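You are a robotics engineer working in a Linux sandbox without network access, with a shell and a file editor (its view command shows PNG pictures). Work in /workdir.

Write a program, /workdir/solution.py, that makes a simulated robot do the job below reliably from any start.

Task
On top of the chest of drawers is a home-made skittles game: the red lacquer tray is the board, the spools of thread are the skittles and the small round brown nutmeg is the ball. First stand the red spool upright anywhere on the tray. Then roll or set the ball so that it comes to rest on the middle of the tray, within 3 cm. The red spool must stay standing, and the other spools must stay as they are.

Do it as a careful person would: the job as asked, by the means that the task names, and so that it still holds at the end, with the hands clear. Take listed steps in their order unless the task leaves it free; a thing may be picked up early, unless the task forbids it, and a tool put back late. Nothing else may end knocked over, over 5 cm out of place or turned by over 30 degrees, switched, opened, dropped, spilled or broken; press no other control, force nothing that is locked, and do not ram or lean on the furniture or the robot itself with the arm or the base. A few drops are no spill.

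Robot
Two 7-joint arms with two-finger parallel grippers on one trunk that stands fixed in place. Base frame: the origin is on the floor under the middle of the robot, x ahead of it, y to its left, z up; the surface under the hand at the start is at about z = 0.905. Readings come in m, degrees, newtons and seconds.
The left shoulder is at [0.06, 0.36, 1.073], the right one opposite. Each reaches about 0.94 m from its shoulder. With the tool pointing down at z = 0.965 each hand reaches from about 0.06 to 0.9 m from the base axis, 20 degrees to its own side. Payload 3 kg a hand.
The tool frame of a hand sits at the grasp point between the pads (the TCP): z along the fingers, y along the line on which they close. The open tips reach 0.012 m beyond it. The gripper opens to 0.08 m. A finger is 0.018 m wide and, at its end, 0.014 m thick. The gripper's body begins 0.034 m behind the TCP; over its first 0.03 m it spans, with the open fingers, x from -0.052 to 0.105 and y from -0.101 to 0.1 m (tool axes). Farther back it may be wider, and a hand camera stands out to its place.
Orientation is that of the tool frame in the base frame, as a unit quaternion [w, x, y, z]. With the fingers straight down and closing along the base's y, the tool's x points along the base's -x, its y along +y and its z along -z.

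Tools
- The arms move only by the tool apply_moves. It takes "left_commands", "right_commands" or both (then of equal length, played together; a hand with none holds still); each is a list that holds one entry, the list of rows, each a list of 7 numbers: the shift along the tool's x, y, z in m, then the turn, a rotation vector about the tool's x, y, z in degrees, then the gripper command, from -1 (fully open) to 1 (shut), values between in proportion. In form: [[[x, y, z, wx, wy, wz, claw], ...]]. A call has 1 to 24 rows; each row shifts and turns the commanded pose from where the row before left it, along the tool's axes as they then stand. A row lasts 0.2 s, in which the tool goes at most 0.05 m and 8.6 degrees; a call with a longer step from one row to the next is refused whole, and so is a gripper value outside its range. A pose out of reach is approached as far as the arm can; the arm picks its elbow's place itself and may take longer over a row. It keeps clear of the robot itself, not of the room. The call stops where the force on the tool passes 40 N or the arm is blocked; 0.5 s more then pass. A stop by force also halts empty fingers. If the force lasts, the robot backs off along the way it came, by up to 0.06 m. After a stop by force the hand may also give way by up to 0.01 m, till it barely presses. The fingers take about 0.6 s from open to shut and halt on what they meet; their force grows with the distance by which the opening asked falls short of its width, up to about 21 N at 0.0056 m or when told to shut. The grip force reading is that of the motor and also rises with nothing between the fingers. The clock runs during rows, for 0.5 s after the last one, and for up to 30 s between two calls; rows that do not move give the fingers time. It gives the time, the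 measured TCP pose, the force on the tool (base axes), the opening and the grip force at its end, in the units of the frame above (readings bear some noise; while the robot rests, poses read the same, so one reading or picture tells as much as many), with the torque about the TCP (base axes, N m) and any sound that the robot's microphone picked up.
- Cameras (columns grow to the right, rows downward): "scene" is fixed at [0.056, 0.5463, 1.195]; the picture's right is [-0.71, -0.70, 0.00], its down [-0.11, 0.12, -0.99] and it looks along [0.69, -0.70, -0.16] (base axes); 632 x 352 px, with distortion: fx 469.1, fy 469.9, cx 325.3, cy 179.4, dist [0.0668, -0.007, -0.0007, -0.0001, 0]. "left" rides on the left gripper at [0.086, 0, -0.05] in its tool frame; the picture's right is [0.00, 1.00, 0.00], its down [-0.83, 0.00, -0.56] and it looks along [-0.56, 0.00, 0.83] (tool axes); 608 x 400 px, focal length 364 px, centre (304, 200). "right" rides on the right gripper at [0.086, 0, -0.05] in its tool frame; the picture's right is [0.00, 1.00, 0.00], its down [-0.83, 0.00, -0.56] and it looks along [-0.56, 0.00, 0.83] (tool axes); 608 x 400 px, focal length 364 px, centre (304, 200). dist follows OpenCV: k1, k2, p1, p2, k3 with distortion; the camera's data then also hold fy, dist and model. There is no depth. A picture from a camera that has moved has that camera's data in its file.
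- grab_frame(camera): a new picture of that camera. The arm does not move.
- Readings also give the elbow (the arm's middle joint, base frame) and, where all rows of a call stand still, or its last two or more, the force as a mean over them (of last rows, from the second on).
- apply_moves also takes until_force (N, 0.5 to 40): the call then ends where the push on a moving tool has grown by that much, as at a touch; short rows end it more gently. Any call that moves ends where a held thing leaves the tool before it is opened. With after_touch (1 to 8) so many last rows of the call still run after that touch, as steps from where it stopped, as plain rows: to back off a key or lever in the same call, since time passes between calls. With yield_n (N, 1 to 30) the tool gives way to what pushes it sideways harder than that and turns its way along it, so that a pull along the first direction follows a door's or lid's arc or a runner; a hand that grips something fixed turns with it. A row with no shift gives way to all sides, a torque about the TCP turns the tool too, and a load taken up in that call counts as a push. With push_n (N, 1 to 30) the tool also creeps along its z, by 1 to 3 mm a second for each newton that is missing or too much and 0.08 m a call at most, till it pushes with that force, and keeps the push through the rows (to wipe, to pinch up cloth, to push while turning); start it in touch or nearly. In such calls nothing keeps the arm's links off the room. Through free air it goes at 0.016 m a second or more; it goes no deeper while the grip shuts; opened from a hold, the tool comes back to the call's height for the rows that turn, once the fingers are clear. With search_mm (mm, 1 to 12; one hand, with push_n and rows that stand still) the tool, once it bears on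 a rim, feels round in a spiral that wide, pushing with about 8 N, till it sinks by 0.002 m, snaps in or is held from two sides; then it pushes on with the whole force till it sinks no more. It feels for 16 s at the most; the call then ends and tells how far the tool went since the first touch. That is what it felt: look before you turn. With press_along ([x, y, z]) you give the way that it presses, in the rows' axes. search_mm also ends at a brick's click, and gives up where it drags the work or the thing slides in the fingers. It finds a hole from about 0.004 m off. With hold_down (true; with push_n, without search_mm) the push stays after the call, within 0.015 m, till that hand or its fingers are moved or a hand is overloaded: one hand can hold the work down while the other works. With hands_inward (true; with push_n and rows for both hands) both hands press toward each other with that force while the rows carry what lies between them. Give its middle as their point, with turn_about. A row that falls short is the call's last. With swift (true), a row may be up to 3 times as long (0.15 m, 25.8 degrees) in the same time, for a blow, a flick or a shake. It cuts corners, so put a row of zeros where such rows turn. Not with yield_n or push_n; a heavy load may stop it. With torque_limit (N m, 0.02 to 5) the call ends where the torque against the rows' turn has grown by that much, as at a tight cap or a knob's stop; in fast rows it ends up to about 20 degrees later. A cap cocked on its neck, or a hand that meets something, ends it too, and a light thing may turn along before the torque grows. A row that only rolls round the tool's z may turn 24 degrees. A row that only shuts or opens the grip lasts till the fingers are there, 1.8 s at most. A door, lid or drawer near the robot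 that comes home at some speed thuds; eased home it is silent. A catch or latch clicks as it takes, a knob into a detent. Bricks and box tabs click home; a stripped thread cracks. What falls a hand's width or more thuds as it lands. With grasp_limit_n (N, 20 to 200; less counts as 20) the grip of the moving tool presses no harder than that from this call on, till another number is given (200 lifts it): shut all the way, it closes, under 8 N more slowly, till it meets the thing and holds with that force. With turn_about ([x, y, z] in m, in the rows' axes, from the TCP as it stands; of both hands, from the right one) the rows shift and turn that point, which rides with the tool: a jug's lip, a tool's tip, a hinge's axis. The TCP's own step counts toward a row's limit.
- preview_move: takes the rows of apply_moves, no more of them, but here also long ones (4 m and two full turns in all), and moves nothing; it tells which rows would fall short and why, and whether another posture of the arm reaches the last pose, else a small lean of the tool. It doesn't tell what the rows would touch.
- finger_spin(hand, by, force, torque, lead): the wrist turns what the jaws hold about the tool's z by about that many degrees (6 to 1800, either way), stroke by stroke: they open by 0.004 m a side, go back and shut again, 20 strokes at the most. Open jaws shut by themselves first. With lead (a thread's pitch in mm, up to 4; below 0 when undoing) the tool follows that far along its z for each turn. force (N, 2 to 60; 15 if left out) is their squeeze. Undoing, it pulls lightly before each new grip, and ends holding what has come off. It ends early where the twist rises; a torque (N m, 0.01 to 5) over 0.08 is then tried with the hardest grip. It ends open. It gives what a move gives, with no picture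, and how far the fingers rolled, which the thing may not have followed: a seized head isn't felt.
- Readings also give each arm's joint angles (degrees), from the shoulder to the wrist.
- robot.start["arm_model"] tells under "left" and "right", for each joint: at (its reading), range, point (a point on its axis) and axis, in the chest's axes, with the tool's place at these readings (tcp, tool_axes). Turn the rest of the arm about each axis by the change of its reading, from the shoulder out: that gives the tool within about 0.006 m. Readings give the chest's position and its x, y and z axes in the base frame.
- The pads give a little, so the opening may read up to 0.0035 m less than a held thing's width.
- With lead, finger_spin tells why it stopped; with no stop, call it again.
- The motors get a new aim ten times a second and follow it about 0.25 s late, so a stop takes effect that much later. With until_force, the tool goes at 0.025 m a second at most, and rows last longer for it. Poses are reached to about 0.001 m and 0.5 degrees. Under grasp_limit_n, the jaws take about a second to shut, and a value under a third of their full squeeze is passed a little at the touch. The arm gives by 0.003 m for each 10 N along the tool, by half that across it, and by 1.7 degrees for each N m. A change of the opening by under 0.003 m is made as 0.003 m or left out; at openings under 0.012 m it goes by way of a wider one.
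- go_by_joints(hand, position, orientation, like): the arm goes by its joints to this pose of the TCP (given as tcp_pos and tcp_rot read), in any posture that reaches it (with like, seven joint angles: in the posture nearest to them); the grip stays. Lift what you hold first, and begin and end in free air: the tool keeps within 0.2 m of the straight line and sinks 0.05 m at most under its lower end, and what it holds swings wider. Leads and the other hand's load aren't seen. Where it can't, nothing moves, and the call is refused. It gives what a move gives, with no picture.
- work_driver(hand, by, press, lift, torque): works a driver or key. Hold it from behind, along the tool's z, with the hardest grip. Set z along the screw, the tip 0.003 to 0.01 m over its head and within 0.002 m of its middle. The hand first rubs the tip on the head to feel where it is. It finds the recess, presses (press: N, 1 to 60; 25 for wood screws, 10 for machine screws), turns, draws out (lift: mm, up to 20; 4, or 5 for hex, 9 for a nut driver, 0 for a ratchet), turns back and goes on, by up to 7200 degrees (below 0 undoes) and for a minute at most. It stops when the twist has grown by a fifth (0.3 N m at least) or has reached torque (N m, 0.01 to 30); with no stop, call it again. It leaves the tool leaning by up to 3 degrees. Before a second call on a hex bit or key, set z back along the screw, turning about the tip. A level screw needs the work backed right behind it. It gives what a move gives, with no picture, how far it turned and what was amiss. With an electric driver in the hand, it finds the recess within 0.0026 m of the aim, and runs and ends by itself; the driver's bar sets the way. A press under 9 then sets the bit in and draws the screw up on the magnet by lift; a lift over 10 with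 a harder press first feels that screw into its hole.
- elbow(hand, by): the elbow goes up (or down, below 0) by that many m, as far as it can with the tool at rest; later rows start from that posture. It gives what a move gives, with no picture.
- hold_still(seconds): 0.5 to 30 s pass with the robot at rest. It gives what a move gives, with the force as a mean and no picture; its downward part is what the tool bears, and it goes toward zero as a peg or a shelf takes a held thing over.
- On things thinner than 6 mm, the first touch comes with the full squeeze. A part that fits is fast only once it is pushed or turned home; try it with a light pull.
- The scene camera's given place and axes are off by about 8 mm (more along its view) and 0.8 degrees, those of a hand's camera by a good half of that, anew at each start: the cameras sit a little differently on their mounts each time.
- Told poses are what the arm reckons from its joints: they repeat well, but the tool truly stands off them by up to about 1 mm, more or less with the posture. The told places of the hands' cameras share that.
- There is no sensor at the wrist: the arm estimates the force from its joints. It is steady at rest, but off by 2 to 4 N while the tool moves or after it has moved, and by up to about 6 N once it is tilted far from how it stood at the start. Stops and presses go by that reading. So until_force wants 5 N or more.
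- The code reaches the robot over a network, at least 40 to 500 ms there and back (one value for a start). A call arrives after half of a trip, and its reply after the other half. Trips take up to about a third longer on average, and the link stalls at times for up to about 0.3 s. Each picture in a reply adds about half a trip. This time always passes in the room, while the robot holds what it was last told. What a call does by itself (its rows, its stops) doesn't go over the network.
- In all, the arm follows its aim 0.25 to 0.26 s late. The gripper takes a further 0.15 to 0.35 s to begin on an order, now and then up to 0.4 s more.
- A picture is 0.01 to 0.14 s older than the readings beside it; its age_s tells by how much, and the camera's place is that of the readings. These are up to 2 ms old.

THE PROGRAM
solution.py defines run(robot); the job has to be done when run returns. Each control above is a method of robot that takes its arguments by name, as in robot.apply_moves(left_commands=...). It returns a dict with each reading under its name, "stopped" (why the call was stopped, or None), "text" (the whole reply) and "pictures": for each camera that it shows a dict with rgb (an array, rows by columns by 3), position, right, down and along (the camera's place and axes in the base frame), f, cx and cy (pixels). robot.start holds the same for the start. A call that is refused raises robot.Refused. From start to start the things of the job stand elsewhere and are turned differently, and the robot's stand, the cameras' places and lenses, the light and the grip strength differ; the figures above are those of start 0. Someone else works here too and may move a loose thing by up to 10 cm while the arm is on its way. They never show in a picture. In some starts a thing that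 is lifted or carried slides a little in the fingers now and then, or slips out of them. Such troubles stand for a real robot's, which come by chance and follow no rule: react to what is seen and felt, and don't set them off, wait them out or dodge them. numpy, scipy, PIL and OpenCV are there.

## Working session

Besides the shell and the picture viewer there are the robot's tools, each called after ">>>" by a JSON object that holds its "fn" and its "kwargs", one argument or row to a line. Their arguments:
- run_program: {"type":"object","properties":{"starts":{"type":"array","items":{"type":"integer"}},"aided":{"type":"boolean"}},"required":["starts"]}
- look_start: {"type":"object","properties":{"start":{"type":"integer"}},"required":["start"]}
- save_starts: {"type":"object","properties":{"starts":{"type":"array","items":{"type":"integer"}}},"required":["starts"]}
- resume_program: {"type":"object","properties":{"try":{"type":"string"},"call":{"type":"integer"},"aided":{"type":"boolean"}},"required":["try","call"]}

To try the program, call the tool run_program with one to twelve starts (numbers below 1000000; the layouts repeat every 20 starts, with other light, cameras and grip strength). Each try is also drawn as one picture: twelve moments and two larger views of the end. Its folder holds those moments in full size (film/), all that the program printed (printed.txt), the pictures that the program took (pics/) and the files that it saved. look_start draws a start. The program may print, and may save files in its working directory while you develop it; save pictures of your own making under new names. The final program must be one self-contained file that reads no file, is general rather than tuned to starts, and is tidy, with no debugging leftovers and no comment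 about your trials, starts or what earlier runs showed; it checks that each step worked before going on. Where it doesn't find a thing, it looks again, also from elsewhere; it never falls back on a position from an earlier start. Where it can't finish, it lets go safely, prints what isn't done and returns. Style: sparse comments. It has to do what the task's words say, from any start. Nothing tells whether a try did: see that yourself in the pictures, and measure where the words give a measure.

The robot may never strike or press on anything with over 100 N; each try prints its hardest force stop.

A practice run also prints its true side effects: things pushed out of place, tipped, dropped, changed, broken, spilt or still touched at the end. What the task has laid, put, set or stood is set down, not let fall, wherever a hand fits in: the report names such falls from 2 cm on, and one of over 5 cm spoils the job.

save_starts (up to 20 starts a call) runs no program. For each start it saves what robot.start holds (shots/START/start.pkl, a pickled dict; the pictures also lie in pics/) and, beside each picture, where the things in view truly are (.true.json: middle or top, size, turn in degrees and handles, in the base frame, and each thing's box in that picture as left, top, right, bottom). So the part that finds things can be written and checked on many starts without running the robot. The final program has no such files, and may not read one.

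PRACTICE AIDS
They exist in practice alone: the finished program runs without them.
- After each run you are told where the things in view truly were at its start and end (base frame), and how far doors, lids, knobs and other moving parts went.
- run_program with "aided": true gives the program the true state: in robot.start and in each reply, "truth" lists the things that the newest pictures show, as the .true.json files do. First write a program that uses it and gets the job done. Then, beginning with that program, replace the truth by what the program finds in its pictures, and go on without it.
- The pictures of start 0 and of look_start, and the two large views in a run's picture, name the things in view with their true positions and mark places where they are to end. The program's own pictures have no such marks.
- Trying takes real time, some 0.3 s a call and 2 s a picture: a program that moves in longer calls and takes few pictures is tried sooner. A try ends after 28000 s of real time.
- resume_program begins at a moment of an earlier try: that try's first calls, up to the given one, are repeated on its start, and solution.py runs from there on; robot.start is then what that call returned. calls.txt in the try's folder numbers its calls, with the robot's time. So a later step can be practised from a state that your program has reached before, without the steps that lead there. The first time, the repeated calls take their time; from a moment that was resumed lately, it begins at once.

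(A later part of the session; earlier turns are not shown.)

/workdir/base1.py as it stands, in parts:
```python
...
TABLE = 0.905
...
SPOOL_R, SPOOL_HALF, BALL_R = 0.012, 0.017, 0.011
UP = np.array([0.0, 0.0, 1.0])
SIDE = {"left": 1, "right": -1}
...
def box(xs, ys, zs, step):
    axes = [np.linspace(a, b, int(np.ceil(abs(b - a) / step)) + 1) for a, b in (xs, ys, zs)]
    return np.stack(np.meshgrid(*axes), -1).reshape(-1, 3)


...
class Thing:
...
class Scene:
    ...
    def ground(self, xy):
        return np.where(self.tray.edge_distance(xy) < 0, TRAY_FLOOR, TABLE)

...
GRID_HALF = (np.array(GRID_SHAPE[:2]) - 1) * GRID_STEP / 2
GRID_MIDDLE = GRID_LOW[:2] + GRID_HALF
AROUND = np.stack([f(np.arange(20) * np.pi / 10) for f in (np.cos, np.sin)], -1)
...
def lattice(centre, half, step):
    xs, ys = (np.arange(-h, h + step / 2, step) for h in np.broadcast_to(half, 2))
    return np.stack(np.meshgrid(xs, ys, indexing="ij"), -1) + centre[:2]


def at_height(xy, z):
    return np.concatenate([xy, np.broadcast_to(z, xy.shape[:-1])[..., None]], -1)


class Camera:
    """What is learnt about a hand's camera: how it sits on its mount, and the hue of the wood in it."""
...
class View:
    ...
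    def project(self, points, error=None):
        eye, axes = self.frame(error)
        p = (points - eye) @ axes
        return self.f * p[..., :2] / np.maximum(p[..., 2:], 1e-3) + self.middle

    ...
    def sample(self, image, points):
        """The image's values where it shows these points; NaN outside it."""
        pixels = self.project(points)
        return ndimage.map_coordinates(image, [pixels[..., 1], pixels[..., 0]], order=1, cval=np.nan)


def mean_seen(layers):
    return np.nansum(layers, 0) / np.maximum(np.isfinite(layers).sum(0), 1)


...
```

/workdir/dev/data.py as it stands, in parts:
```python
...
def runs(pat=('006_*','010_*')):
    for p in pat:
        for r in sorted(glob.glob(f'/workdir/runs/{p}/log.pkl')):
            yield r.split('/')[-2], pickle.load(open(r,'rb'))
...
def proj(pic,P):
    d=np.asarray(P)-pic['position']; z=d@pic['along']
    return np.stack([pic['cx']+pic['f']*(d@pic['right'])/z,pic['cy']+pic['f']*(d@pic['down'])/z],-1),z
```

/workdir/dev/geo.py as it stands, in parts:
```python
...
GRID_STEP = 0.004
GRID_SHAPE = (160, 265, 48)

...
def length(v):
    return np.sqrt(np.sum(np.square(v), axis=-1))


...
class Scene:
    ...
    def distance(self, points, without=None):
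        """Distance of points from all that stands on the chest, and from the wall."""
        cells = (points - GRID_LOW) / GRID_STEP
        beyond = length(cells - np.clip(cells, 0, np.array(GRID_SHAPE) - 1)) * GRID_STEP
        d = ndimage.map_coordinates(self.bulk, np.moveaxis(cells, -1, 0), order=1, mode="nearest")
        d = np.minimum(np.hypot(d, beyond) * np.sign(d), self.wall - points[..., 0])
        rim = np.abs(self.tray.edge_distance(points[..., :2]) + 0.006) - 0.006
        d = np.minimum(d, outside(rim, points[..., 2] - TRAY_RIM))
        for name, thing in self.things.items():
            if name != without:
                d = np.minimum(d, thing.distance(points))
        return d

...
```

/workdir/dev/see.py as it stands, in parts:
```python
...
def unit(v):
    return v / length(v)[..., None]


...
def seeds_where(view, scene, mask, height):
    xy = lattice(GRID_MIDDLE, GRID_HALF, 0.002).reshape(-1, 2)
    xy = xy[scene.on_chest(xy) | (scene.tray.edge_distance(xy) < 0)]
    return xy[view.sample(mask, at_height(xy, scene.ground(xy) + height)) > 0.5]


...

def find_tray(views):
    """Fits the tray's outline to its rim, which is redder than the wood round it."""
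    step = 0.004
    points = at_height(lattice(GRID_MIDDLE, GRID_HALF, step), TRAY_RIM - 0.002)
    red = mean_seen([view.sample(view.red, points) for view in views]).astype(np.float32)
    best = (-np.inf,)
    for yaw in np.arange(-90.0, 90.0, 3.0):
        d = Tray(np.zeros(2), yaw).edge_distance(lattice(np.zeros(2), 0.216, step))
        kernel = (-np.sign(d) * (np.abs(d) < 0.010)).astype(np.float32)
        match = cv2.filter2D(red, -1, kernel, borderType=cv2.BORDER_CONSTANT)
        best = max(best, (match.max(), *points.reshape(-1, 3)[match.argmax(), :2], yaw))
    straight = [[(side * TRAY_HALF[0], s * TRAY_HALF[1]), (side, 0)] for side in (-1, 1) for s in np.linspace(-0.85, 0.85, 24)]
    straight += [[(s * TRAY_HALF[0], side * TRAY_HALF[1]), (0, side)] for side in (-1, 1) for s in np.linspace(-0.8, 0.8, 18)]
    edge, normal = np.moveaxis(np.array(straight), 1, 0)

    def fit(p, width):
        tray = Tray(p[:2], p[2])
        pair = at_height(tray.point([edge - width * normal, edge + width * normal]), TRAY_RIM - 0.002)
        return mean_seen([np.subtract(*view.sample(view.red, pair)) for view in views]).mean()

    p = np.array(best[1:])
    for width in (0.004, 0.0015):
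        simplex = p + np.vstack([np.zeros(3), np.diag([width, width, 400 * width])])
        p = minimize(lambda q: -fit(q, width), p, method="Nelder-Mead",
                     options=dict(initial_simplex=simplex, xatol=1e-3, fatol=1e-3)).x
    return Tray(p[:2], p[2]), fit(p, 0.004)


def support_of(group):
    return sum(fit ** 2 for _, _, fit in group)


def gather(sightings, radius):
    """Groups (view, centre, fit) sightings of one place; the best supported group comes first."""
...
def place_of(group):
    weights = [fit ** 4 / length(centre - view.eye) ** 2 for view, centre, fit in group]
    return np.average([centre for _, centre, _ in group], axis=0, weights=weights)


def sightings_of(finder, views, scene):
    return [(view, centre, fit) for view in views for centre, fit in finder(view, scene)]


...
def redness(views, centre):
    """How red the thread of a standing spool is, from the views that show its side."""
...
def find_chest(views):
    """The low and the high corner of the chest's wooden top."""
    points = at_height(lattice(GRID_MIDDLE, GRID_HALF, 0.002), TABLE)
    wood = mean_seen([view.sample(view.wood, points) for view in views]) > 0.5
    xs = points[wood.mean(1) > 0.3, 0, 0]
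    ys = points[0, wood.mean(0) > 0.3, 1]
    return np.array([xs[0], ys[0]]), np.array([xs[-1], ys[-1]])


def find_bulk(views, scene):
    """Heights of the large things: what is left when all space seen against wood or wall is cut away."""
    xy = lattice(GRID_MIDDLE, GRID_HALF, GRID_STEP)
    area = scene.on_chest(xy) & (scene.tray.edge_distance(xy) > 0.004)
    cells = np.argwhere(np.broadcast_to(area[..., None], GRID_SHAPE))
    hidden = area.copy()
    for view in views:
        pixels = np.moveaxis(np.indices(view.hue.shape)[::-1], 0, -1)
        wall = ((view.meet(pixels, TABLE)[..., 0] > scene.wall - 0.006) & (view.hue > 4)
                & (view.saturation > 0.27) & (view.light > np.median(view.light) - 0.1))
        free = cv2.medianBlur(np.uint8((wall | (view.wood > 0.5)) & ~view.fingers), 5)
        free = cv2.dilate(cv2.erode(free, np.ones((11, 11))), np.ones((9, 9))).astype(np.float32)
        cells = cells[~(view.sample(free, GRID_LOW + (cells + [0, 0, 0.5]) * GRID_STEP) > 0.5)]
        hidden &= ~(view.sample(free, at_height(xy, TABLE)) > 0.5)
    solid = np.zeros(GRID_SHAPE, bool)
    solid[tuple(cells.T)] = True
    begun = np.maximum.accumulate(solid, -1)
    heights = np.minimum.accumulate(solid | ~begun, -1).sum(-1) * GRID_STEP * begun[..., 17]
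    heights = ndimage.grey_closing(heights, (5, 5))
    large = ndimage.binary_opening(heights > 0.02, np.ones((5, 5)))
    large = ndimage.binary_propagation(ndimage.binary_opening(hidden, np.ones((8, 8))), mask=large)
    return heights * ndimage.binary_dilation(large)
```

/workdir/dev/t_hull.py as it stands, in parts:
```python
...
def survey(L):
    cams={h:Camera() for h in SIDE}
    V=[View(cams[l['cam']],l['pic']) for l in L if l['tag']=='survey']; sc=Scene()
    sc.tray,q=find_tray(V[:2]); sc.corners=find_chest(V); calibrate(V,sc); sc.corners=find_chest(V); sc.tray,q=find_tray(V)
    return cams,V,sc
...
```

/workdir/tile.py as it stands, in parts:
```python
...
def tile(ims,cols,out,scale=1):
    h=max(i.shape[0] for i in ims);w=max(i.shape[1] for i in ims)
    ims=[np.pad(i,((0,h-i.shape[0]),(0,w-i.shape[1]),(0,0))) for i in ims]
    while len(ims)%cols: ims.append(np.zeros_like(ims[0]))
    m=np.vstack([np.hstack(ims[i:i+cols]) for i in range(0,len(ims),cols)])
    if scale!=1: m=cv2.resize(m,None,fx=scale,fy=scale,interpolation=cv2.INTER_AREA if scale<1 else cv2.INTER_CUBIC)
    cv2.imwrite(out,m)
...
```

```bash
cd /workdir && cat dev/t_hull.py dev/data.py dev/t_surv.py dev/truthscene.py; ls runs; cat show.py
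```

```text
from data import *
from see import *
from truthscene import vac_heights
sys.path.insert(0,'/workdir'); import tile
import warnings,time; warnings.simplefilter('ignore')
np.set_printoptions(suppress=True,linewidth=200,precision=1)
ims=[]
def survey(L):
    cams={h:Camera() for h in SIDE}
    V=[View(cams[l['cam']],l['pic']) for l in L if l['tag']=='survey']; sc=Scene()
    sc.tray,q=find_tray(V[:2]); sc.corners=find_chest(V); calibrate(V,sc); sc.corners=find_chest(V); sc.tray,q=find_tray(V)
    return cams,V,sc
if __name__=='__main__':
  for name,L in runs(sys.argv[1:]):
    T=start_truth(name); vac=[o for o in T if o['name']=='hand vacuum'][0]['centre']
    cams,V,sc=survey(L); H=find_bulk(V,sc); W=vac_heights(vac)
    cm=lambda H: cv2.applyColorMap(np.uint8(np.clip(H/0.2,0,1)*255),cv2.COLORMAP_TURBO)[:,100:]
    ims+=[cm(H),cm(0.1+(H-W)*2)]
    print(name,(sc.corners[0]-vac[:2])*1000,(sc.corners[1]-vac[:2])*1000,H.max())
  tile.tile(ims,6,'/workdir/pics/t.png',1.9)
import pickle,glob,numpy as np,sys
sys.path.insert(0,'/workdir/dev')
from geo import *
def runs(pat=('006_*','010_*')):
    for p in pat:
        for r in sorted(glob.glob(f'/workdir/runs/{p}/log.pkl')):
            yield r.split('/')[-2], pickle.load(open(r,'rb'))
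def start_truth(name):
    n=int(name.split('start')[1])%20
    import json
    T={}
    out=[]
    for f in glob.glob(f'/workdir/shots/{n}/pics/*.true.json'):
        for o in json.load(open(f))['things']:
            T[(o['name'],str(o.get('centre')))]=o
    return list(T.values())
def proj(pic,P):
    d=np.asarray(P)-pic['position']; z=d@pic['along']
    return np.stack([pic['cx']+pic['f']*(d@pic['right'])/z,pic['cy']+pic['f']*(d@pic['down'])/z],-1),z
from data import *
from see import *
from truthscene import vac_heights
sys.path.insert(0,'/workdir'); import tile
import warnings,time; warnings.simplefilter('ignore')
np.set_printoptions(suppress=True,linewidth=200,precision=1)
ims=[]
for name,L in list(runs())[::3]:
    cams={h:Camera() for h in SIDE}
    T=start_truth(name); tray=np.array([o for o in T if o['name']=='lacquer serving tray'][0]['centre'][:2]); vac=[o for o in T if o['name']=='hand vacuum'][0]['centre']
    V=[View(cams[l['cam']],l['pic']) for l in L[:6]]; sc=Scene(); t0=time.time()
    sc.tray,q=find_tray(V[:1]); calibrate(V,sc); sc.tray,q=find_tray(V); t1=time.time()
    back=find_back_edge(V); sc.wall=back+0.012
    G=[g for g in gather(sightings_of(standing_spools,V,sc),0.01)]
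    o=[]
    for g in G:
        c=place_of(g); d=min((c-l for l in L[0]['things'].values()),key=length); o.append((len(g),(d[:2]*1000).round(1).tolist(),round(redness(V,c),2)))
    B=gather(sightings_of(balls,V,sc),0.01)
    print(name,'tray',(sc.tray.centre-tray)*1000,round(sc.tray.yaw,1),round(q,2),'back',round(back-vac[0],3),'ball',(place_of(B[0])-L[0]['things']['ball'])[:2]*1000,[round(sum(s[2]**2 for s in g),1) for g in B[:3]]); print('   ',*o)
    solid,top=find_bulk(V,sc); 
    H=np.where(solid.any(-1),(48-np.argmax(solid[...,::-1],-1))*GRID_STEP,0)
    lo=np.argmax(solid,-1); run=solid|(np.arange(48)<lo[...,None]); H2=np.where((lo<16)&solid.any(-1),np.where(run.all(-1),48,np.argmin(run,-1))*GRID_STEP,0)
    cm=lambda H: cv2.applyColorMap(np.uint8(np.clip(H/0.2,0,1)*255),cv2.COLORMAP_TURBO)
    ims+=[cm(H),cm(H2),cm(vac_heights(vac)),cm(top*0.1)]
    print('    t',round(t1-t0,1),round(time.time()-t1,1))
tile.tile(ims,4,'/workdir/pics/t.png',1.6)
import numpy as np
from geo import *
def vac_heights(c):
    X=GRID_LOW[0]+np.arange(GRID_SHAPE[0])[:,None]*GRID_STEP-c[0]; Y=GRID_LOW[1]+np.arange(GRID_SHAPE[1])[None]*GRID_STEP-c[1]
    r=np.interp(X,[-0.195,-0.19,-0.14,-0.13,-0.02,0.04,0.13,0.16,0.18],[0,0.036,0.036,0.032,0.049,0.054,0.054,0.045,0])
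    zc=np.interp(X,[-0.19,-0.13,0.04],[0.03,0.045,0.056])
    H=np.where(np.abs(Y)<r,zc+np.sqrt(np.maximum(r*r-Y*Y,0))*1.1,0)
    H=np.maximum(H,((np.abs(Y)<0.018)&(X>0.03)&(X<0.195))*0.162)
    return H
def scene_from(T):
    s=Scene()
    sp=sorted([o for o in T if o['name']=='spool of thread'],key=lambda o:(o['centre'][2],o['centre'][1]))
    for n,o in zip(['red','blue','green','yellow'],sp): s.things[n]=Thing(np.array(o['centre']))
    for o in T:
        if o['name']=='hand vacuum': s.vac=np.array(o['centre']); s.set_bulk(vac_heights(o['centre'])); s.corners=(s.vac[:2]+[-0.2,-0.65],s.vac[:2]+[0.242,0.24])
        if o['name']=='lacquer serving tray': s.tray=Tray(np.array(o['centre'][:2]),o['yaw']-90)
        if o['name']=='nutmeg': s.things['ball']=Thing(np.array(o['centre']),is_ball=True)
    return s
002_start0
003_start3
004_start3
005_start0
005_start19
006_start0
006_start1
006_start11
006_start19
006_start2
006_start6
007_start1
008_start6
009_start1
010_start23
010_start24
010_start25
010_start27
010_start28
010_start29
010_start30
010_start32
010_start33
010_start34
010_start35
010_start36
011_start40
011_start46
012_start42
012_start47
012_start53
012_start58
import sys,pickle,cv2,tile
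L=pickle.load(open(f'runs/{sys.argv[1]}/log.pkl','rb'))
ims=[]
for t in sys.argv[4:]:
    ls=[L[int(t)]] if t.lstrip('-').isdigit() else [l for l in L if l['tag']==t]
    for l in ls:
        im=l['pic']['rgb'][:,:,::-1].copy(); cv2.putText(im,l['tag'],(3,14),0,0.5,(0,255,255),1); ims.append(im)
tile.tile(ims,int(sys.argv[2]),'pics/t.png',float(sys.argv[3]))
```

```bash
cd /workdir/dev && cat > t_chest.py <<'E'
from t_hull import *
ims=[]
for name,L in runs(sys.argv[1:]):
    cams={h:Camera() for h in SIDE}
    V=[View(cams[l['cam']],l['pic']) for l in L if l['tag']=='survey']
    points = at_height(lattice(GRID_MIDDLE, GRID_HALF, 0.002), TABLE)
    w = mean_seen([view.sample(view.wood, points) for view in V])
    im=cv2.cvtColor(np.uint8(w*255),cv2.COLOR_GRAY2BGR)
    for i,m in enumerate((w>0.5).mean(1)): im[i,int(m*500)]=(0,0,255)
    ims.append(im)
tile.tile(ims,3,'/workdir/pics/t.png',1)
E
python3 t_chest.py '011_*' '012_*'
```

```text
(no output)
```

View /workdir/pics/t.png

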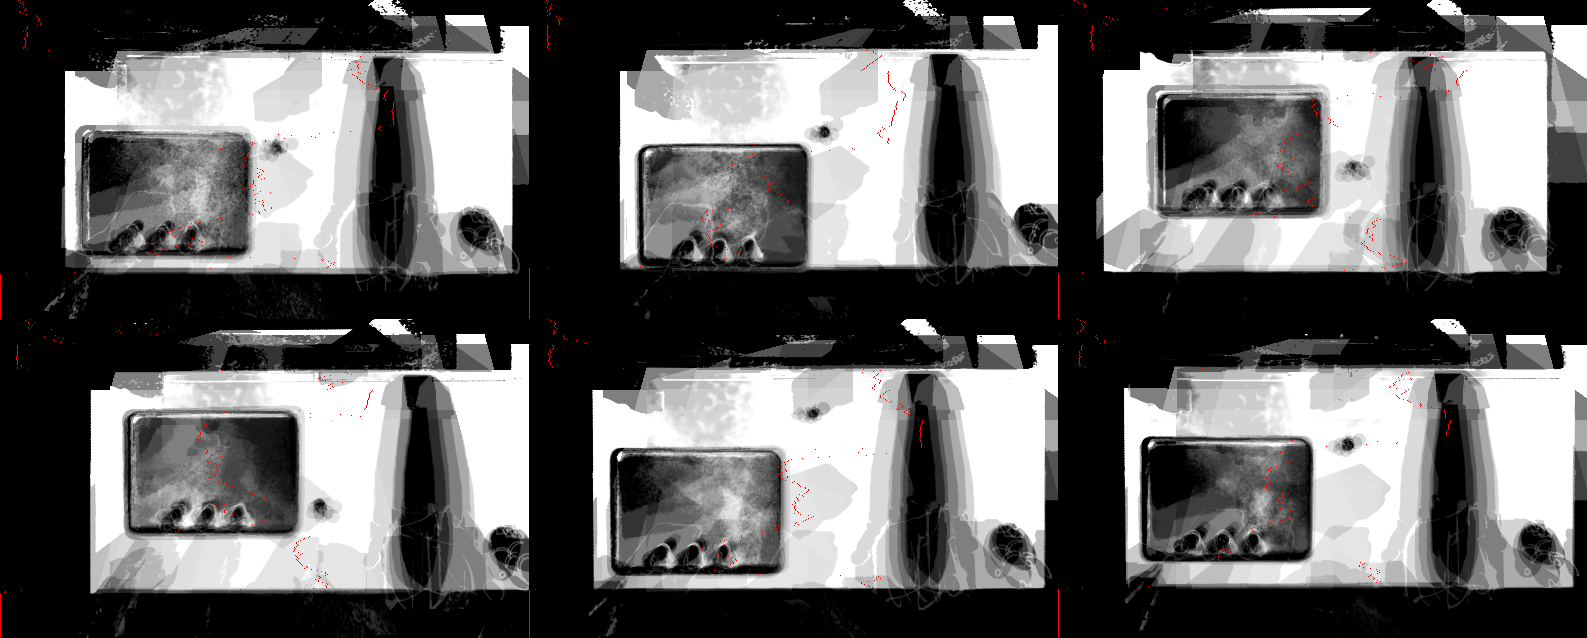

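```bash
cd /workdir/dev && python3 - <<'E'
s=open('see.py').read()
s=s.replace('''    xs = points[wood.mean(1) > 0.3, 0, 0]
    ys = points[0, wood.mean(0) > 0.3, 1]
''','''    bands = ndimage.label(wood.mean(1) > 0.2)[0]
    rows = bands == 1 + np.bincount(bands)[1:].argmax()
    xs, ys = points[rows, 0, 0], points[0, wood[rows].mean(0) > 0.3, 1]
''')
s=s.replace("    return heights * ndimage.binary_dilation(large)","    return np.minimum(heights, (GRID_SHAPE[2] - 3) * GRID_STEP) * ndimage.binary_dilation(large)")
open('see.py','w').write(s)
g=open('geo.py').read()
g=g.replace("GRID_SHAPE = (160, 265, 48)","GRID_SHAPE = (160, 265, 49)")
g=g.replace('''        beyond = length(cells - np.clip(cells, 0, np.array(GRID_SHAPE) - 1)) * GRID_STEP
        d = ndimage.map_coordinates(self.bulk, np.moveaxis(cells, -1, 0), order=1, mode="nearest")
        d = np.minimum(np.hypot(d, beyond) * np.sign(d), self.wall - points[..., 0])
''','''        beyond = length(cells - np.clip(cells, 0, np.array(GRID_SHAPE) - 1)) * GRID_STEP
        d = ndimage.map_coordinates(self.bulk, np.moveaxis(cells, -1, 0), order=1, mode="nearest")
        d = np.minimum(np.where(beyond > 0, np.hypot(d, beyond), d), self.wall - points[..., 0])
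''')
open('geo.py','w').write(g)
E
python3 t_hull.py '011_*' '012_*'
```

```text
011_start40 [-198. -650.] [242. 252.] 0.184
011_start46 [-198. -648.] [242. 226.] 0.184
012_start42 [-198. -650.] [242. 274.] 0.184
012_start47 [-198. -648.] [242. 226.] 0.184
012_start53 [-198. -648.] [242. 252.] 0.184
012_start58 [-198. -650.] [240. 250.] 0.184
```

View /workdir/pics/t.png

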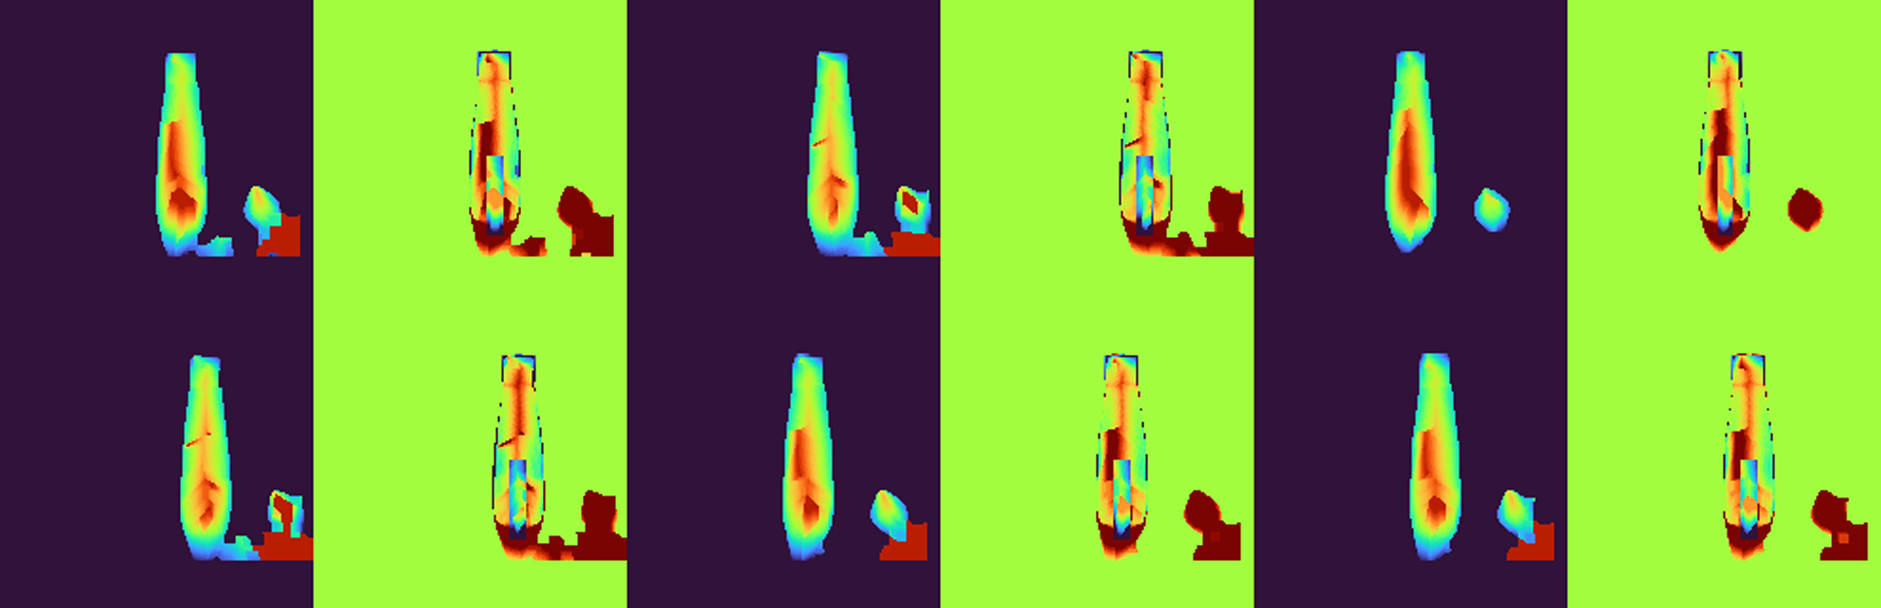

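```bash
cd /workdir/dev && cat > t_lie0.py <<'E'
from t_hull import *
ims=[]
for name,L in runs(['012_*']):
    print(name,[l['tag'][:2] for l in L], L[-1]['truth'] is not None)
    for l in L:
        if l['tag'] in('look_round','shift') and l['truth']:
            t=[o for o in l['truth'] if o['name']=='spool of thread' and o.get('tilt',0)>45]
            if not t: continue
            (u,v),z=proj(l['pic'],t[0]['centre']); r=int(0.04*364/z)
            im=cv2.getRectSubPix(l['pic']['rgb'][:,:,::-1].copy(),(2*r,2*r),(float(u),float(v)))
            ims.append(cv2.resize(im,(240,240),interpolation=cv2.INTER_CUBIC))
    print(t)
tile.tile(ims,6,'/workdir/pics/t.png',1)
E
python3 t_lie0.py
```

```text
012_start42 ['su', 'su', 'su', 'su', 'su', 'su', 'su', 'su', 'su', 'su', 'su', 're', 're', 'lo', 'lo', 'lo'] True
[{'name': 'spool of thread', 'centre': [0.554, -0.102, 0.922], 'size': [0.024, 0.024, 0.034], 'yaw': 86.0, 'tilt': 90, 'foot_top_z': [0.907, 0.937]}]
012_start47 ['su', 'su', 'su', 'su', 'su', 'su', 'su', 'su', 'su', 'su', 'su', 're', 're', 'lo', 'lo', 'lo', 'lo', 'lo', 'lo', 'sh', 'sh', 'sh'] True
[{'name': 'spool of thread', 'centre': [0.575, -0.151, 0.922], 'size': [0.024, 0.024, 0.034], 'yaw': 128.0, 'tilt': 90, 'foot_top_z': [0.909, 0.935]}]
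012_start53 ['su', 'su', 'su', 'su', 'su', 'su', 'su', 'su', 'su', 'su', 'su', 're', 'lo', 'lo', 're', 're', 'lo', 'lo', 'lo', 'lo', 'lo', 'lo', 'sh', 'sh', 'sh'] True
[{'name': 'spool of thread', 'centre': [0.689, 0.124, 0.917], 'size': [0.024, 0.024, 0.034], 'yaw': 110.0, 'tilt': 90, 'foot_top_z': [0.901, 0.933]}]
012_start58 ['su', 'su', 'su', 'su', 'su', 'su', 'su', 'su', 'su', 'su', 'su', 're', 'lo', 'lo', 're', 're', 'lo', 'lo', 'lo', 'lo', 'lo', 'lo', 'sh', 'sh', 'sh'] True
[{'name': 'spool of thread', 'centre': [0.574, -0.149, 0.922], 'size': [0.024, 0.024, 0.034], 'yaw': -34.0, 'tilt': 90, 'foot_top_z': [0.907, 0.937]}]
```

View /workdir/pics/t.png

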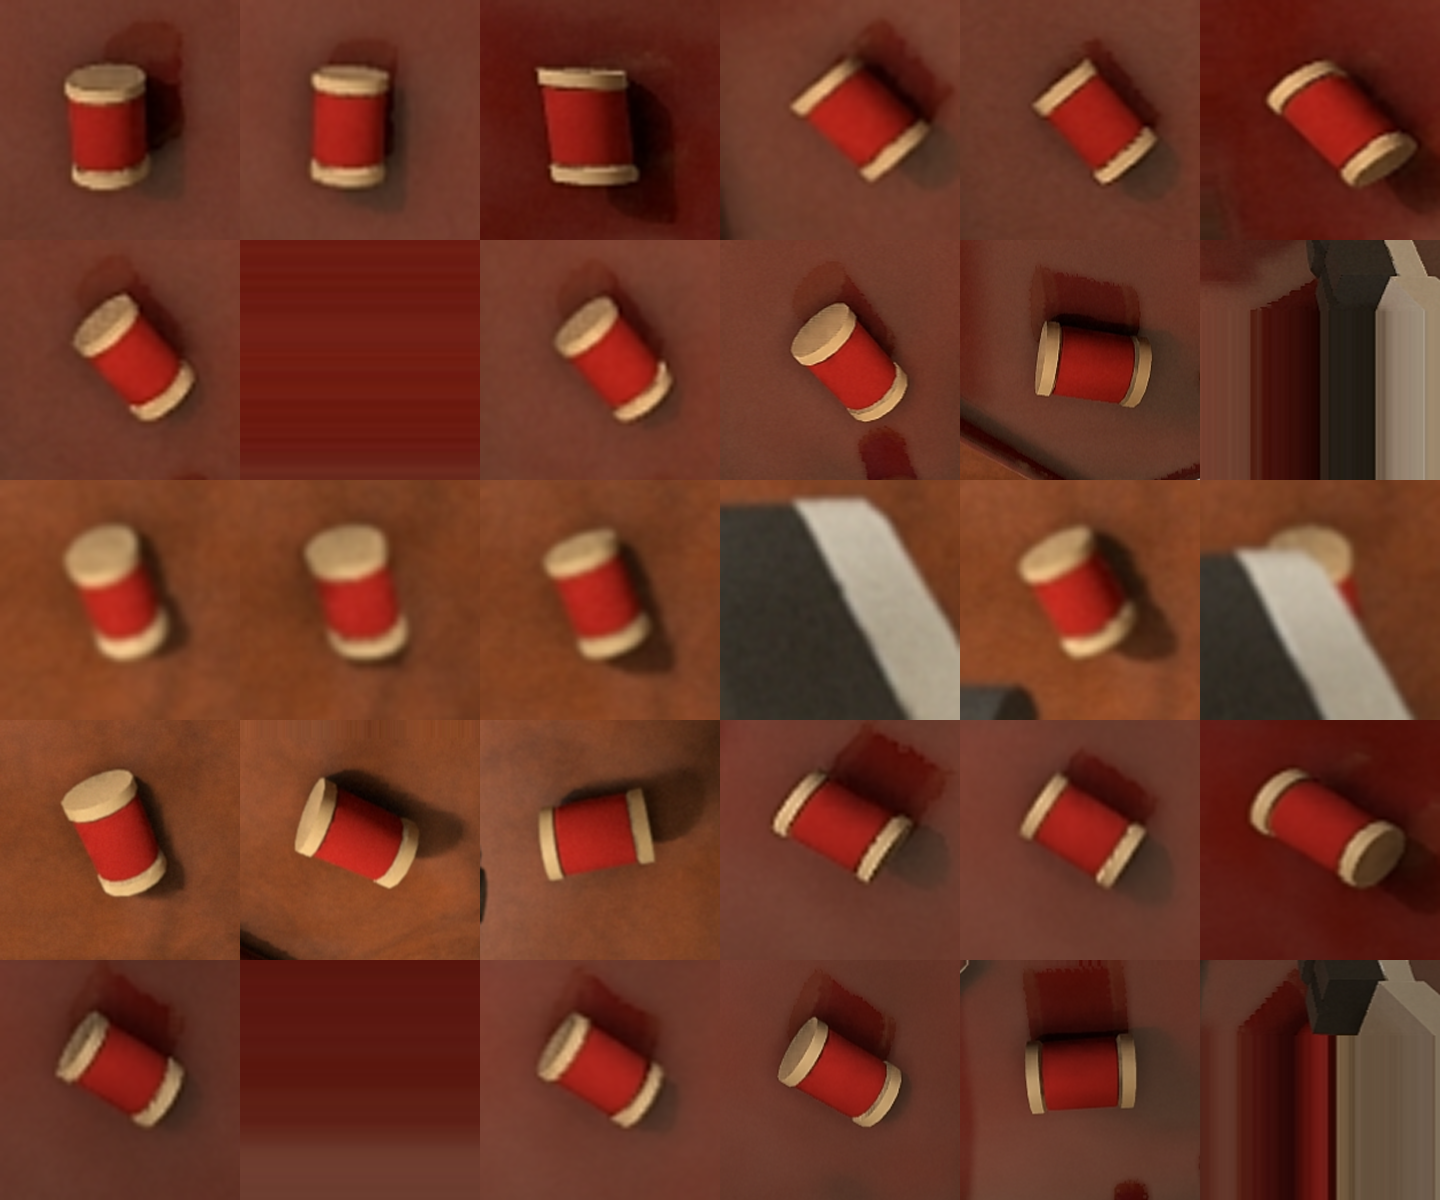

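```bash
cd /workdir/dev && python3 - <<'E'
s=open('see.py').read()
s=s.replace('''def find_tray(views):''','''def barrel_fit(view, centres, axes):
    """How well spools with these middles and axes show red thread between two light flanges."""
    across = unit(np.cross(axes, view.eye - centres))
    sides = np.stack([np.cross(across, axes), across], -2)

    def seen(layer, along, degrees, radius=SPOOL_R):
        ring = np.stack([f(np.radians(degrees)) for f in (np.cos, np.sin)], -1) @ sides
        return view.sample(layer, (centres + along * axes)[:, None] + radius * ring)

    fit = np.mean([seen(view.red, along, [-40, 0, 40]) for along in (-0.007, 0.0, 0.007)], (0, 2))
    for end in (-1, 1):
        flange = seen(view.light, 0.015 * end, [-60, -20, 20, 60])
        thread = seen(view.light, 0.0105 * end, [-60, -20, 20, 60])
        beside = seen(view.light, 0.015 * end, [-90, 90], SPOOL_R + 0.002)
        rises = np.hstack([flange - thread, flange[:, ::3] - beside])
        fit = fit * np.sqrt(np.tanh(rises / 0.4).mean(-1).clip(0))
    return np.nan_to_num(fit)


def fallen_spool(views, scene, xy):
    """The lying red spool that fits best near these places, and the support that the views give it."""
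    def spools(p):
        axes = at_height(np.stack([np.cos(p[:, 2]), np.sin(p[:, 2])], -1), 0.0)
        return at_height(p[:, :2], scene.ground(p[:, :2]) + SPOOL_R), axes

    def support(p):
        return sum(barrel_fit(view, *spools(p)) ** 2 for view in views)

    tries = np.vstack([at_height(xy, angle) for angle in np.radians(np.arange(0, 180, 12))])
    best = tries[support(tries).argmax()]
    for size in (0.003, 0.001):
        near = best + box((-1, 1), (-1, 1), (-1, 1), 0.25) * [size, size, 50 * size]
        best = near[support(near).argmax()]
    centres, axes = spools(best[None])
    return Thing(centres[0], axes[0]), support(best[None])[0]


def red_by_cream(views, scene):
    """Places where red lies next to the colour of a flange."""
    masks = [cv2.dilate(view.cream, np.ones((41, 41))) * view.red for view in views]
    return np.unique(np.vstack([seeds_where(v, scene, m, 2 * SPOOL_R) for v, m in zip(views, masks)]), axis=0)


def find_tray(views):''')
open('see.py','w').write(s)
E
cat > t_lie.py <<'E'
from t_hull import *
for name,L in runs(['012_*','011_*']):
    cams,V,sc=survey(L)
    idx=[i for i,l in enumerate(L) if l['tag'] in('look_round','shift')]
    def truth(i):
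        for l in L[i:]:
            t=[o for o in (l['truth'] or []) if o['name']=='spool of thread' and o.get('tilt',0)>45]
            if t: return t[0]
    def rep(ii,near=False):
        vs=[View(cams[L[i]['cam']],L[i]['pic']) for i in ii]; t0=time.time(); T=truth(ii[0])
        xy=lattice(np.array(T['centre']),0.016,0.002).reshape(-1,2) if near else red_by_cream(vs,sc)
        th,s=fallen_spool(vs,sc,xy)
        st=[(round(support_of(g),2),round(redness(vs,place_of(g)),1)) for g in gather(sightings_of(standing_spools,vs,sc),0.01) if length(place_of(g)-th.centre)<0.03]
        print('  ',ii,len(xy),round(s,2),'st',st,(th.centre-T['centre'])*1000 if T else th.centre*1000,T and round((np.degrees(np.arctan2(th.axis[1],th.axis[0]))-T['yaw'])%180-90,1),round(time.time()-t0,1))
    print(name)
    rep([0,1,2,3]); rep([6,7,8,9,10])
    lr=[i for i in idx if L[i]['tag']=='look_round']
    rep(lr[-6:][:2]); rep(lr[-6:])
    for i in idx:
        if L[i]['tag']=='shift': rep([i],True)
E
python3 t_lie.py
```

```text
012_start42
   [0, 1, 2, 3] 5845 0.74 st [(np.float32(3.98), np.float64(0.0))] [132.  -32.2   0. ] -17.9 1.1
   [6, 7, 8, 9, 10] 4706 0.69 st [] [148.3 522.8  -5. ] 4.7 1.1
   [13, 14] 5080 1.93 st [] [-1.2 -0.7  0. ] -0.3 0.5
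   [13, 14, 15] 5742 2.93 st [] [-1.2 -0.7  0. ] -0.3 0.8
012_start47
   [0, 1, 2, 3] 3479 0.82 st [(np.float32(3.98), np.float64(0.0))] [111.   17.3   0. ] -59.1 0.7
   [6, 7, 8, 9, 10] 5817 0.84 st [] [102.3 119.3   0. ] -87.4 1.3
   [13, 14] 4135 1.97 st [] [0.5 0.  0. ] 0.1 0.4
   [13, 14, 15, 16, 17, 18] 7341 4.86 st [] [ 0.3 -0.2  0. ] 0.1 1.9
   [19] 289 0.98 st [] [-1.2 -1.   0. ] -0.6 0.0
   [20] 289 0.97 st [] [-2.   0.8  0. ] 4.4 0.1
   [21] 289 0.0 st [] [-20. -20.   0.] -49.5 0.0
012_start53
   [0, 1, 2, 3] 5226 0.57 st [] [  67.8 -408.     5. ] 85.1 0.9
   [6, 7, 8, 9, 10] 3877 0.55 st [] [ 38.8 375.3   0. ] 87.3 0.9
   [16, 17] 2669 1.59 st [(np.float32(1.64), np.float64(0.0))] [-0.5 -0.7  0. ] -0.3 0.3
   [16, 17, 18, 19, 20, 21] 4936 3.3 st [(np.float32(1.64), np.float64(0.0))] [-1.  -0.7  0. ] 1.1 1.3
   [22] 289 0.97 st [] [-1.8 -2.   0. ] 1.9 0.0
   [23] 289 0.98 st [] [-2.2 -2.5  0. ] 1.1 0.1
   [24] 289 0.9 st [] [-0.5 -1.3  0. ] 1.1 0.0
012_start58
   [0, 1, 2, 3] 4508 0.71 st [] [ 161.  -135.5    0. ] 48.4 0.8
   [6, 7, 8, 9, 10] 4047 0.68 st [] [127.3 623.8  -5. ] -51.7 0.9
   [16, 17] 3980 1.95 st [] [ 0.  -0.2  0. ] 0.4 0.4
   [16, 17, 18, 19, 20, 21] 6041 4.85 st [] [-0.2 -0.2  0. ] -1.0 1.6
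   [22] 289 0.98 st [] [-1.5 -2.   0. ] -0.3 0.0
   [23] 289 0.78 st [] [-8.5  4.   0. ] -7.3 0.1
   [24] 289 0.0 st [] [-20. -20.   0.] -67.5 0.0
011_start40
   [0, 1, 2, 3] 6321 0.39 st [(np.float32(2.94), np.float64(0.0))] [ 768.3 -155.   922. ] None 1.1
   [6, 7, 8, 9, 10] 3981 0.78 st [] [702.3 475.  917. ] None 0.9
   [13, 14] 4083 0.32 st [] [759.8   3.5 922. ] None 0.4
   [13, 14, 17, 18, 21, 22] 4472 0.86 st [] [753.3 482.3 917. ] None 1.3
011_start46
   [0, 1, 2, 3] 6576 0.43 st [] [ 799.8 -113.2  922. ] None 1.2
   [6, 7, 8, 9, 10] 6153 0.6 st [] [757.  553.3 917. ] None 1.3
   [13, 14] 5487 0.32 st [] [589.   29.5 922. ] None 0.5
   [13, 14, 17, 18] 5846 0.61 st [] [589.8  29.  922. ] None 1.0
```

```bash
cd /workdir/dev && cat > t_lie2.py <<'E'
from t_hull import *
ims=[]
for pat,ii in (('012_start47',[19,20]),('012_start58',[22,23]),('012_start53',[22,23])):
  for name,L in runs([pat]):
    cams,V,sc=survey(L)
    for i in ii:
        v=View(cams[L[i]['cam']],L[i]['pic']); T=[o for o in L[i]['truth'] if o['name']=='spool of thread' and o.get('tilt',0)>45][0]
        th,s=fallen_spool([v],sc,lattice(np.array(T['centre']),0.016,0.002).reshape(-1,2))
        im=cv2.resize(L[i]['pic']['rgb'][:,:,::-1].copy(),None,fx=4,fy=4)
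        a=np.radians(T['yaw']-90)
        for t,col in ((th,(0,255,0)),(Thing(np.array(T['centre']),np.array([np.cos(a),np.sin(a),0])),(255,128,0))):
            ac=np.cross(t.axis,UP)
            for e in (-1,1):
                P=t.centre+e*0.017*t.axis+0.012*(AROUND[:,:1]*ac+AROUND[:,1:]*UP)
                cv2.polylines(im,[np.int32((v.project(P)+0.5)*4)],True,col,1)
        c=(v.project(th.centre)*4).astype(int); print(name,i,v.eye*1000,T['centre'],c//4)
        ims.append(cv2.getRectSubPix(im,(500,500),(float(c[0]),float(c[1]))))
tile.tile(ims,3,'/workdir/pics/t.png',1)
E
python3 t_lie2.py
```

```text
012_start47 19 [ 479.8 -159.5 1058.3] [0.575, -0.151, 0.922] [321 201]
012_start47 20 [ 487.9  -90.9 1023.7] [0.575, -0.151, 0.922] [328 106]
012_start58 22 [ 483.  -155.5 1059. ] [0.574, -0.149, 0.922] [314 192]
012_start58 23 [ 490.8  -90.9 1027.1] [0.574, -0.149, 0.922] [320  80]
012_start53 22 [ 609.6  125.7 1057.1] [0.689, 0.124, 0.917] [295 164]
012_start53 23 [ 616.5  190.6 1027.7] [0.689, 0.124, 0.917] [282  85]
```

View /workdir/pics/t.png

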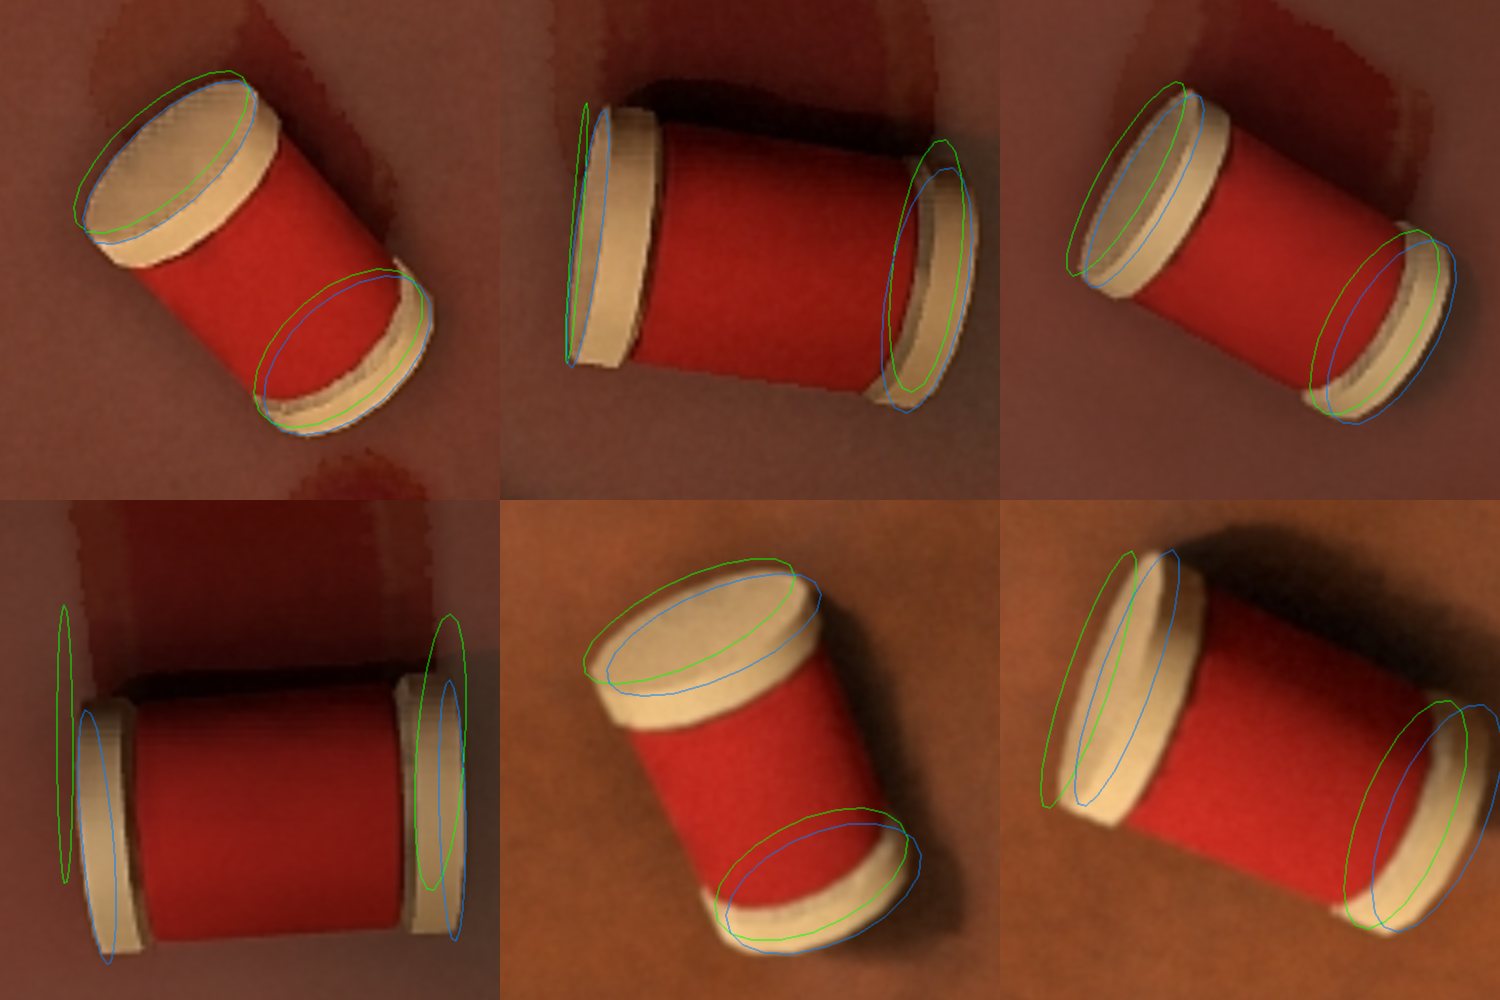

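```bash
cd /workdir/dev && python3 - <<'E'
s=open('see.py').read()
s=s.replace('''    for size in (0.003, 0.001):
        near = best + box((-1, 1), (-1, 1), (-1, 1), 0.25) * [size, size, 50 * size]
        best = near[support(near).argmax()]
''','''    for size in (0.008, 0.003, 0.003):
        near = best + box((-1, 1), (-1, 1), (-1, 1), 0.17) * [size, size, 0.2]
        fits = support(near)
        best = np.average(near, axis=0, weights=np.exp((fits - fits.max()) / 0.04))
''')
open('see.py','w').write(s)
E
python3 t_lie.py | cut -c1-110
```

```text
012_start42
   [0, 1, 2, 3] 5845 0.73 st [(np.float32(3.98), np.float64(0.0))] [131.8 -32.6   0. ] -18.0 1.1
   [6, 7, 8, 9, 10] 4706 0.69 st [] [148.2 522.9  -5. ] 4.9 1.1
   [13, 14] 5080 1.93 st [] [-1.3 -0.6  0. ] -0.2 0.5
   [13, 14, 15] 5742 2.93 st [] [-1.3 -0.6  0. ] -0.2 0.8
012_start47
   [0, 1, 2, 3] 3479 0.82 st [(np.float32(3.98), np.float64(0.0))] [110.9  17.3   0. ] -59.3 0.7
   [6, 7, 8, 9, 10] 5817 0.82 st [] [102.3 118.4   0. ] -87.0 1.3
   [13, 14] 4135 1.97 st [] [0.4 0.1 0. ] 0.1 0.4
   [13, 14, 15, 16, 17, 18] 7341 4.86 st [] [ 0.3 -0.2  0. ] 0.2 1.8
   [19] 289 0.97 st [] [-0.8 -0.8  0. ] -0.4 0.0
   [20] 289 0.96 st [] [-1.1  0.3  0. ] 1.8 0.1
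   [21] 289 0.0 st [] [-16. -16.   0.] -38.0 0.0
012_start53
   [0, 1, 2, 3] 5226 0.55 st [] [  67.8 -408.7    5. ] 84.4 0.9
   [6, 7, 8, 9, 10] 3877 0.53 st [] [ 39.5 375.5   0. ] 86.3 0.9
   [16, 17] 2669 1.59 st [(np.float32(1.64), np.float64(0.0))] [-0.6 -0.8  0. ] 0.3 0.3
   [16, 17, 18, 19, 20, 21] 4936 3.3 st [(np.float32(1.64), np.float64(0.0))] [-0.8 -1.   0. ] 1.0 1.3
   [22] 289 0.97 st [] [-1.4 -2.1  0. ] 1.5 0.0
   [23] 289 0.98 st [] [-1.9 -2.2  0. ] 2.3 0.1
   [24] 289 0.89 st [] [-1.2 -1.1  0. ] 0.9 0.0
012_start58
   [0, 1, 2, 3] 4508 0.71 st [] [ 161.2 -135.6    0. ] 49.4 0.8
   [6, 7, 8, 9, 10] 4047 0.67 st [] [127.5 623.7  -5. ] -51.6 0.9
   [16, 17] 3980 1.94 st [] [-0.2 -0.3  0. ] 0.1 0.4
   [16, 17, 18, 19, 20, 21] 6041 4.84 st [] [-0.2 -0.3  0. ] -0.6 1.6
   [22] 289 0.98 st [] [-1.2 -1.7  0. ] -0.5 0.0
   [23] 289 0.93 st [] [-1.2  0.5  0. ] -0.4 0.1
   [24] 289 0.0 st [] [-16. -16.   0.] -56.0 0.0
011_start40
   [0, 1, 2, 3] 6321 0.43 st [] [ 769.  -161.4  922. ] None 1.1
   [6, 7, 8, 9, 10] 3981 0.76 st [] [702.3 475.  917. ] None 0.9
   [13, 14] 4083 0.32 st [] [759.5   4.2 922. ] None 0.4
   [13, 14, 17, 18, 21, 22] 4472 0.85 st [] [753.2 482.2 917. ] None 1.3
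011_start46
   [0, 1, 2, 3] 6576 0.36 st [] [ 798.9 -110.6  922. ] None 1.1
   [6, 7, 8, 9, 10] 6153 0.56 st [] [756.  553.7 917. ] None 1.3
   [13, 14] 5487 0.3 st [] [589.2  29.7 922. ] None 0.5
   [13, 14, 17, 18] 5846 0.57 st [] [589.5  29.7 922. ] None 1.0
```

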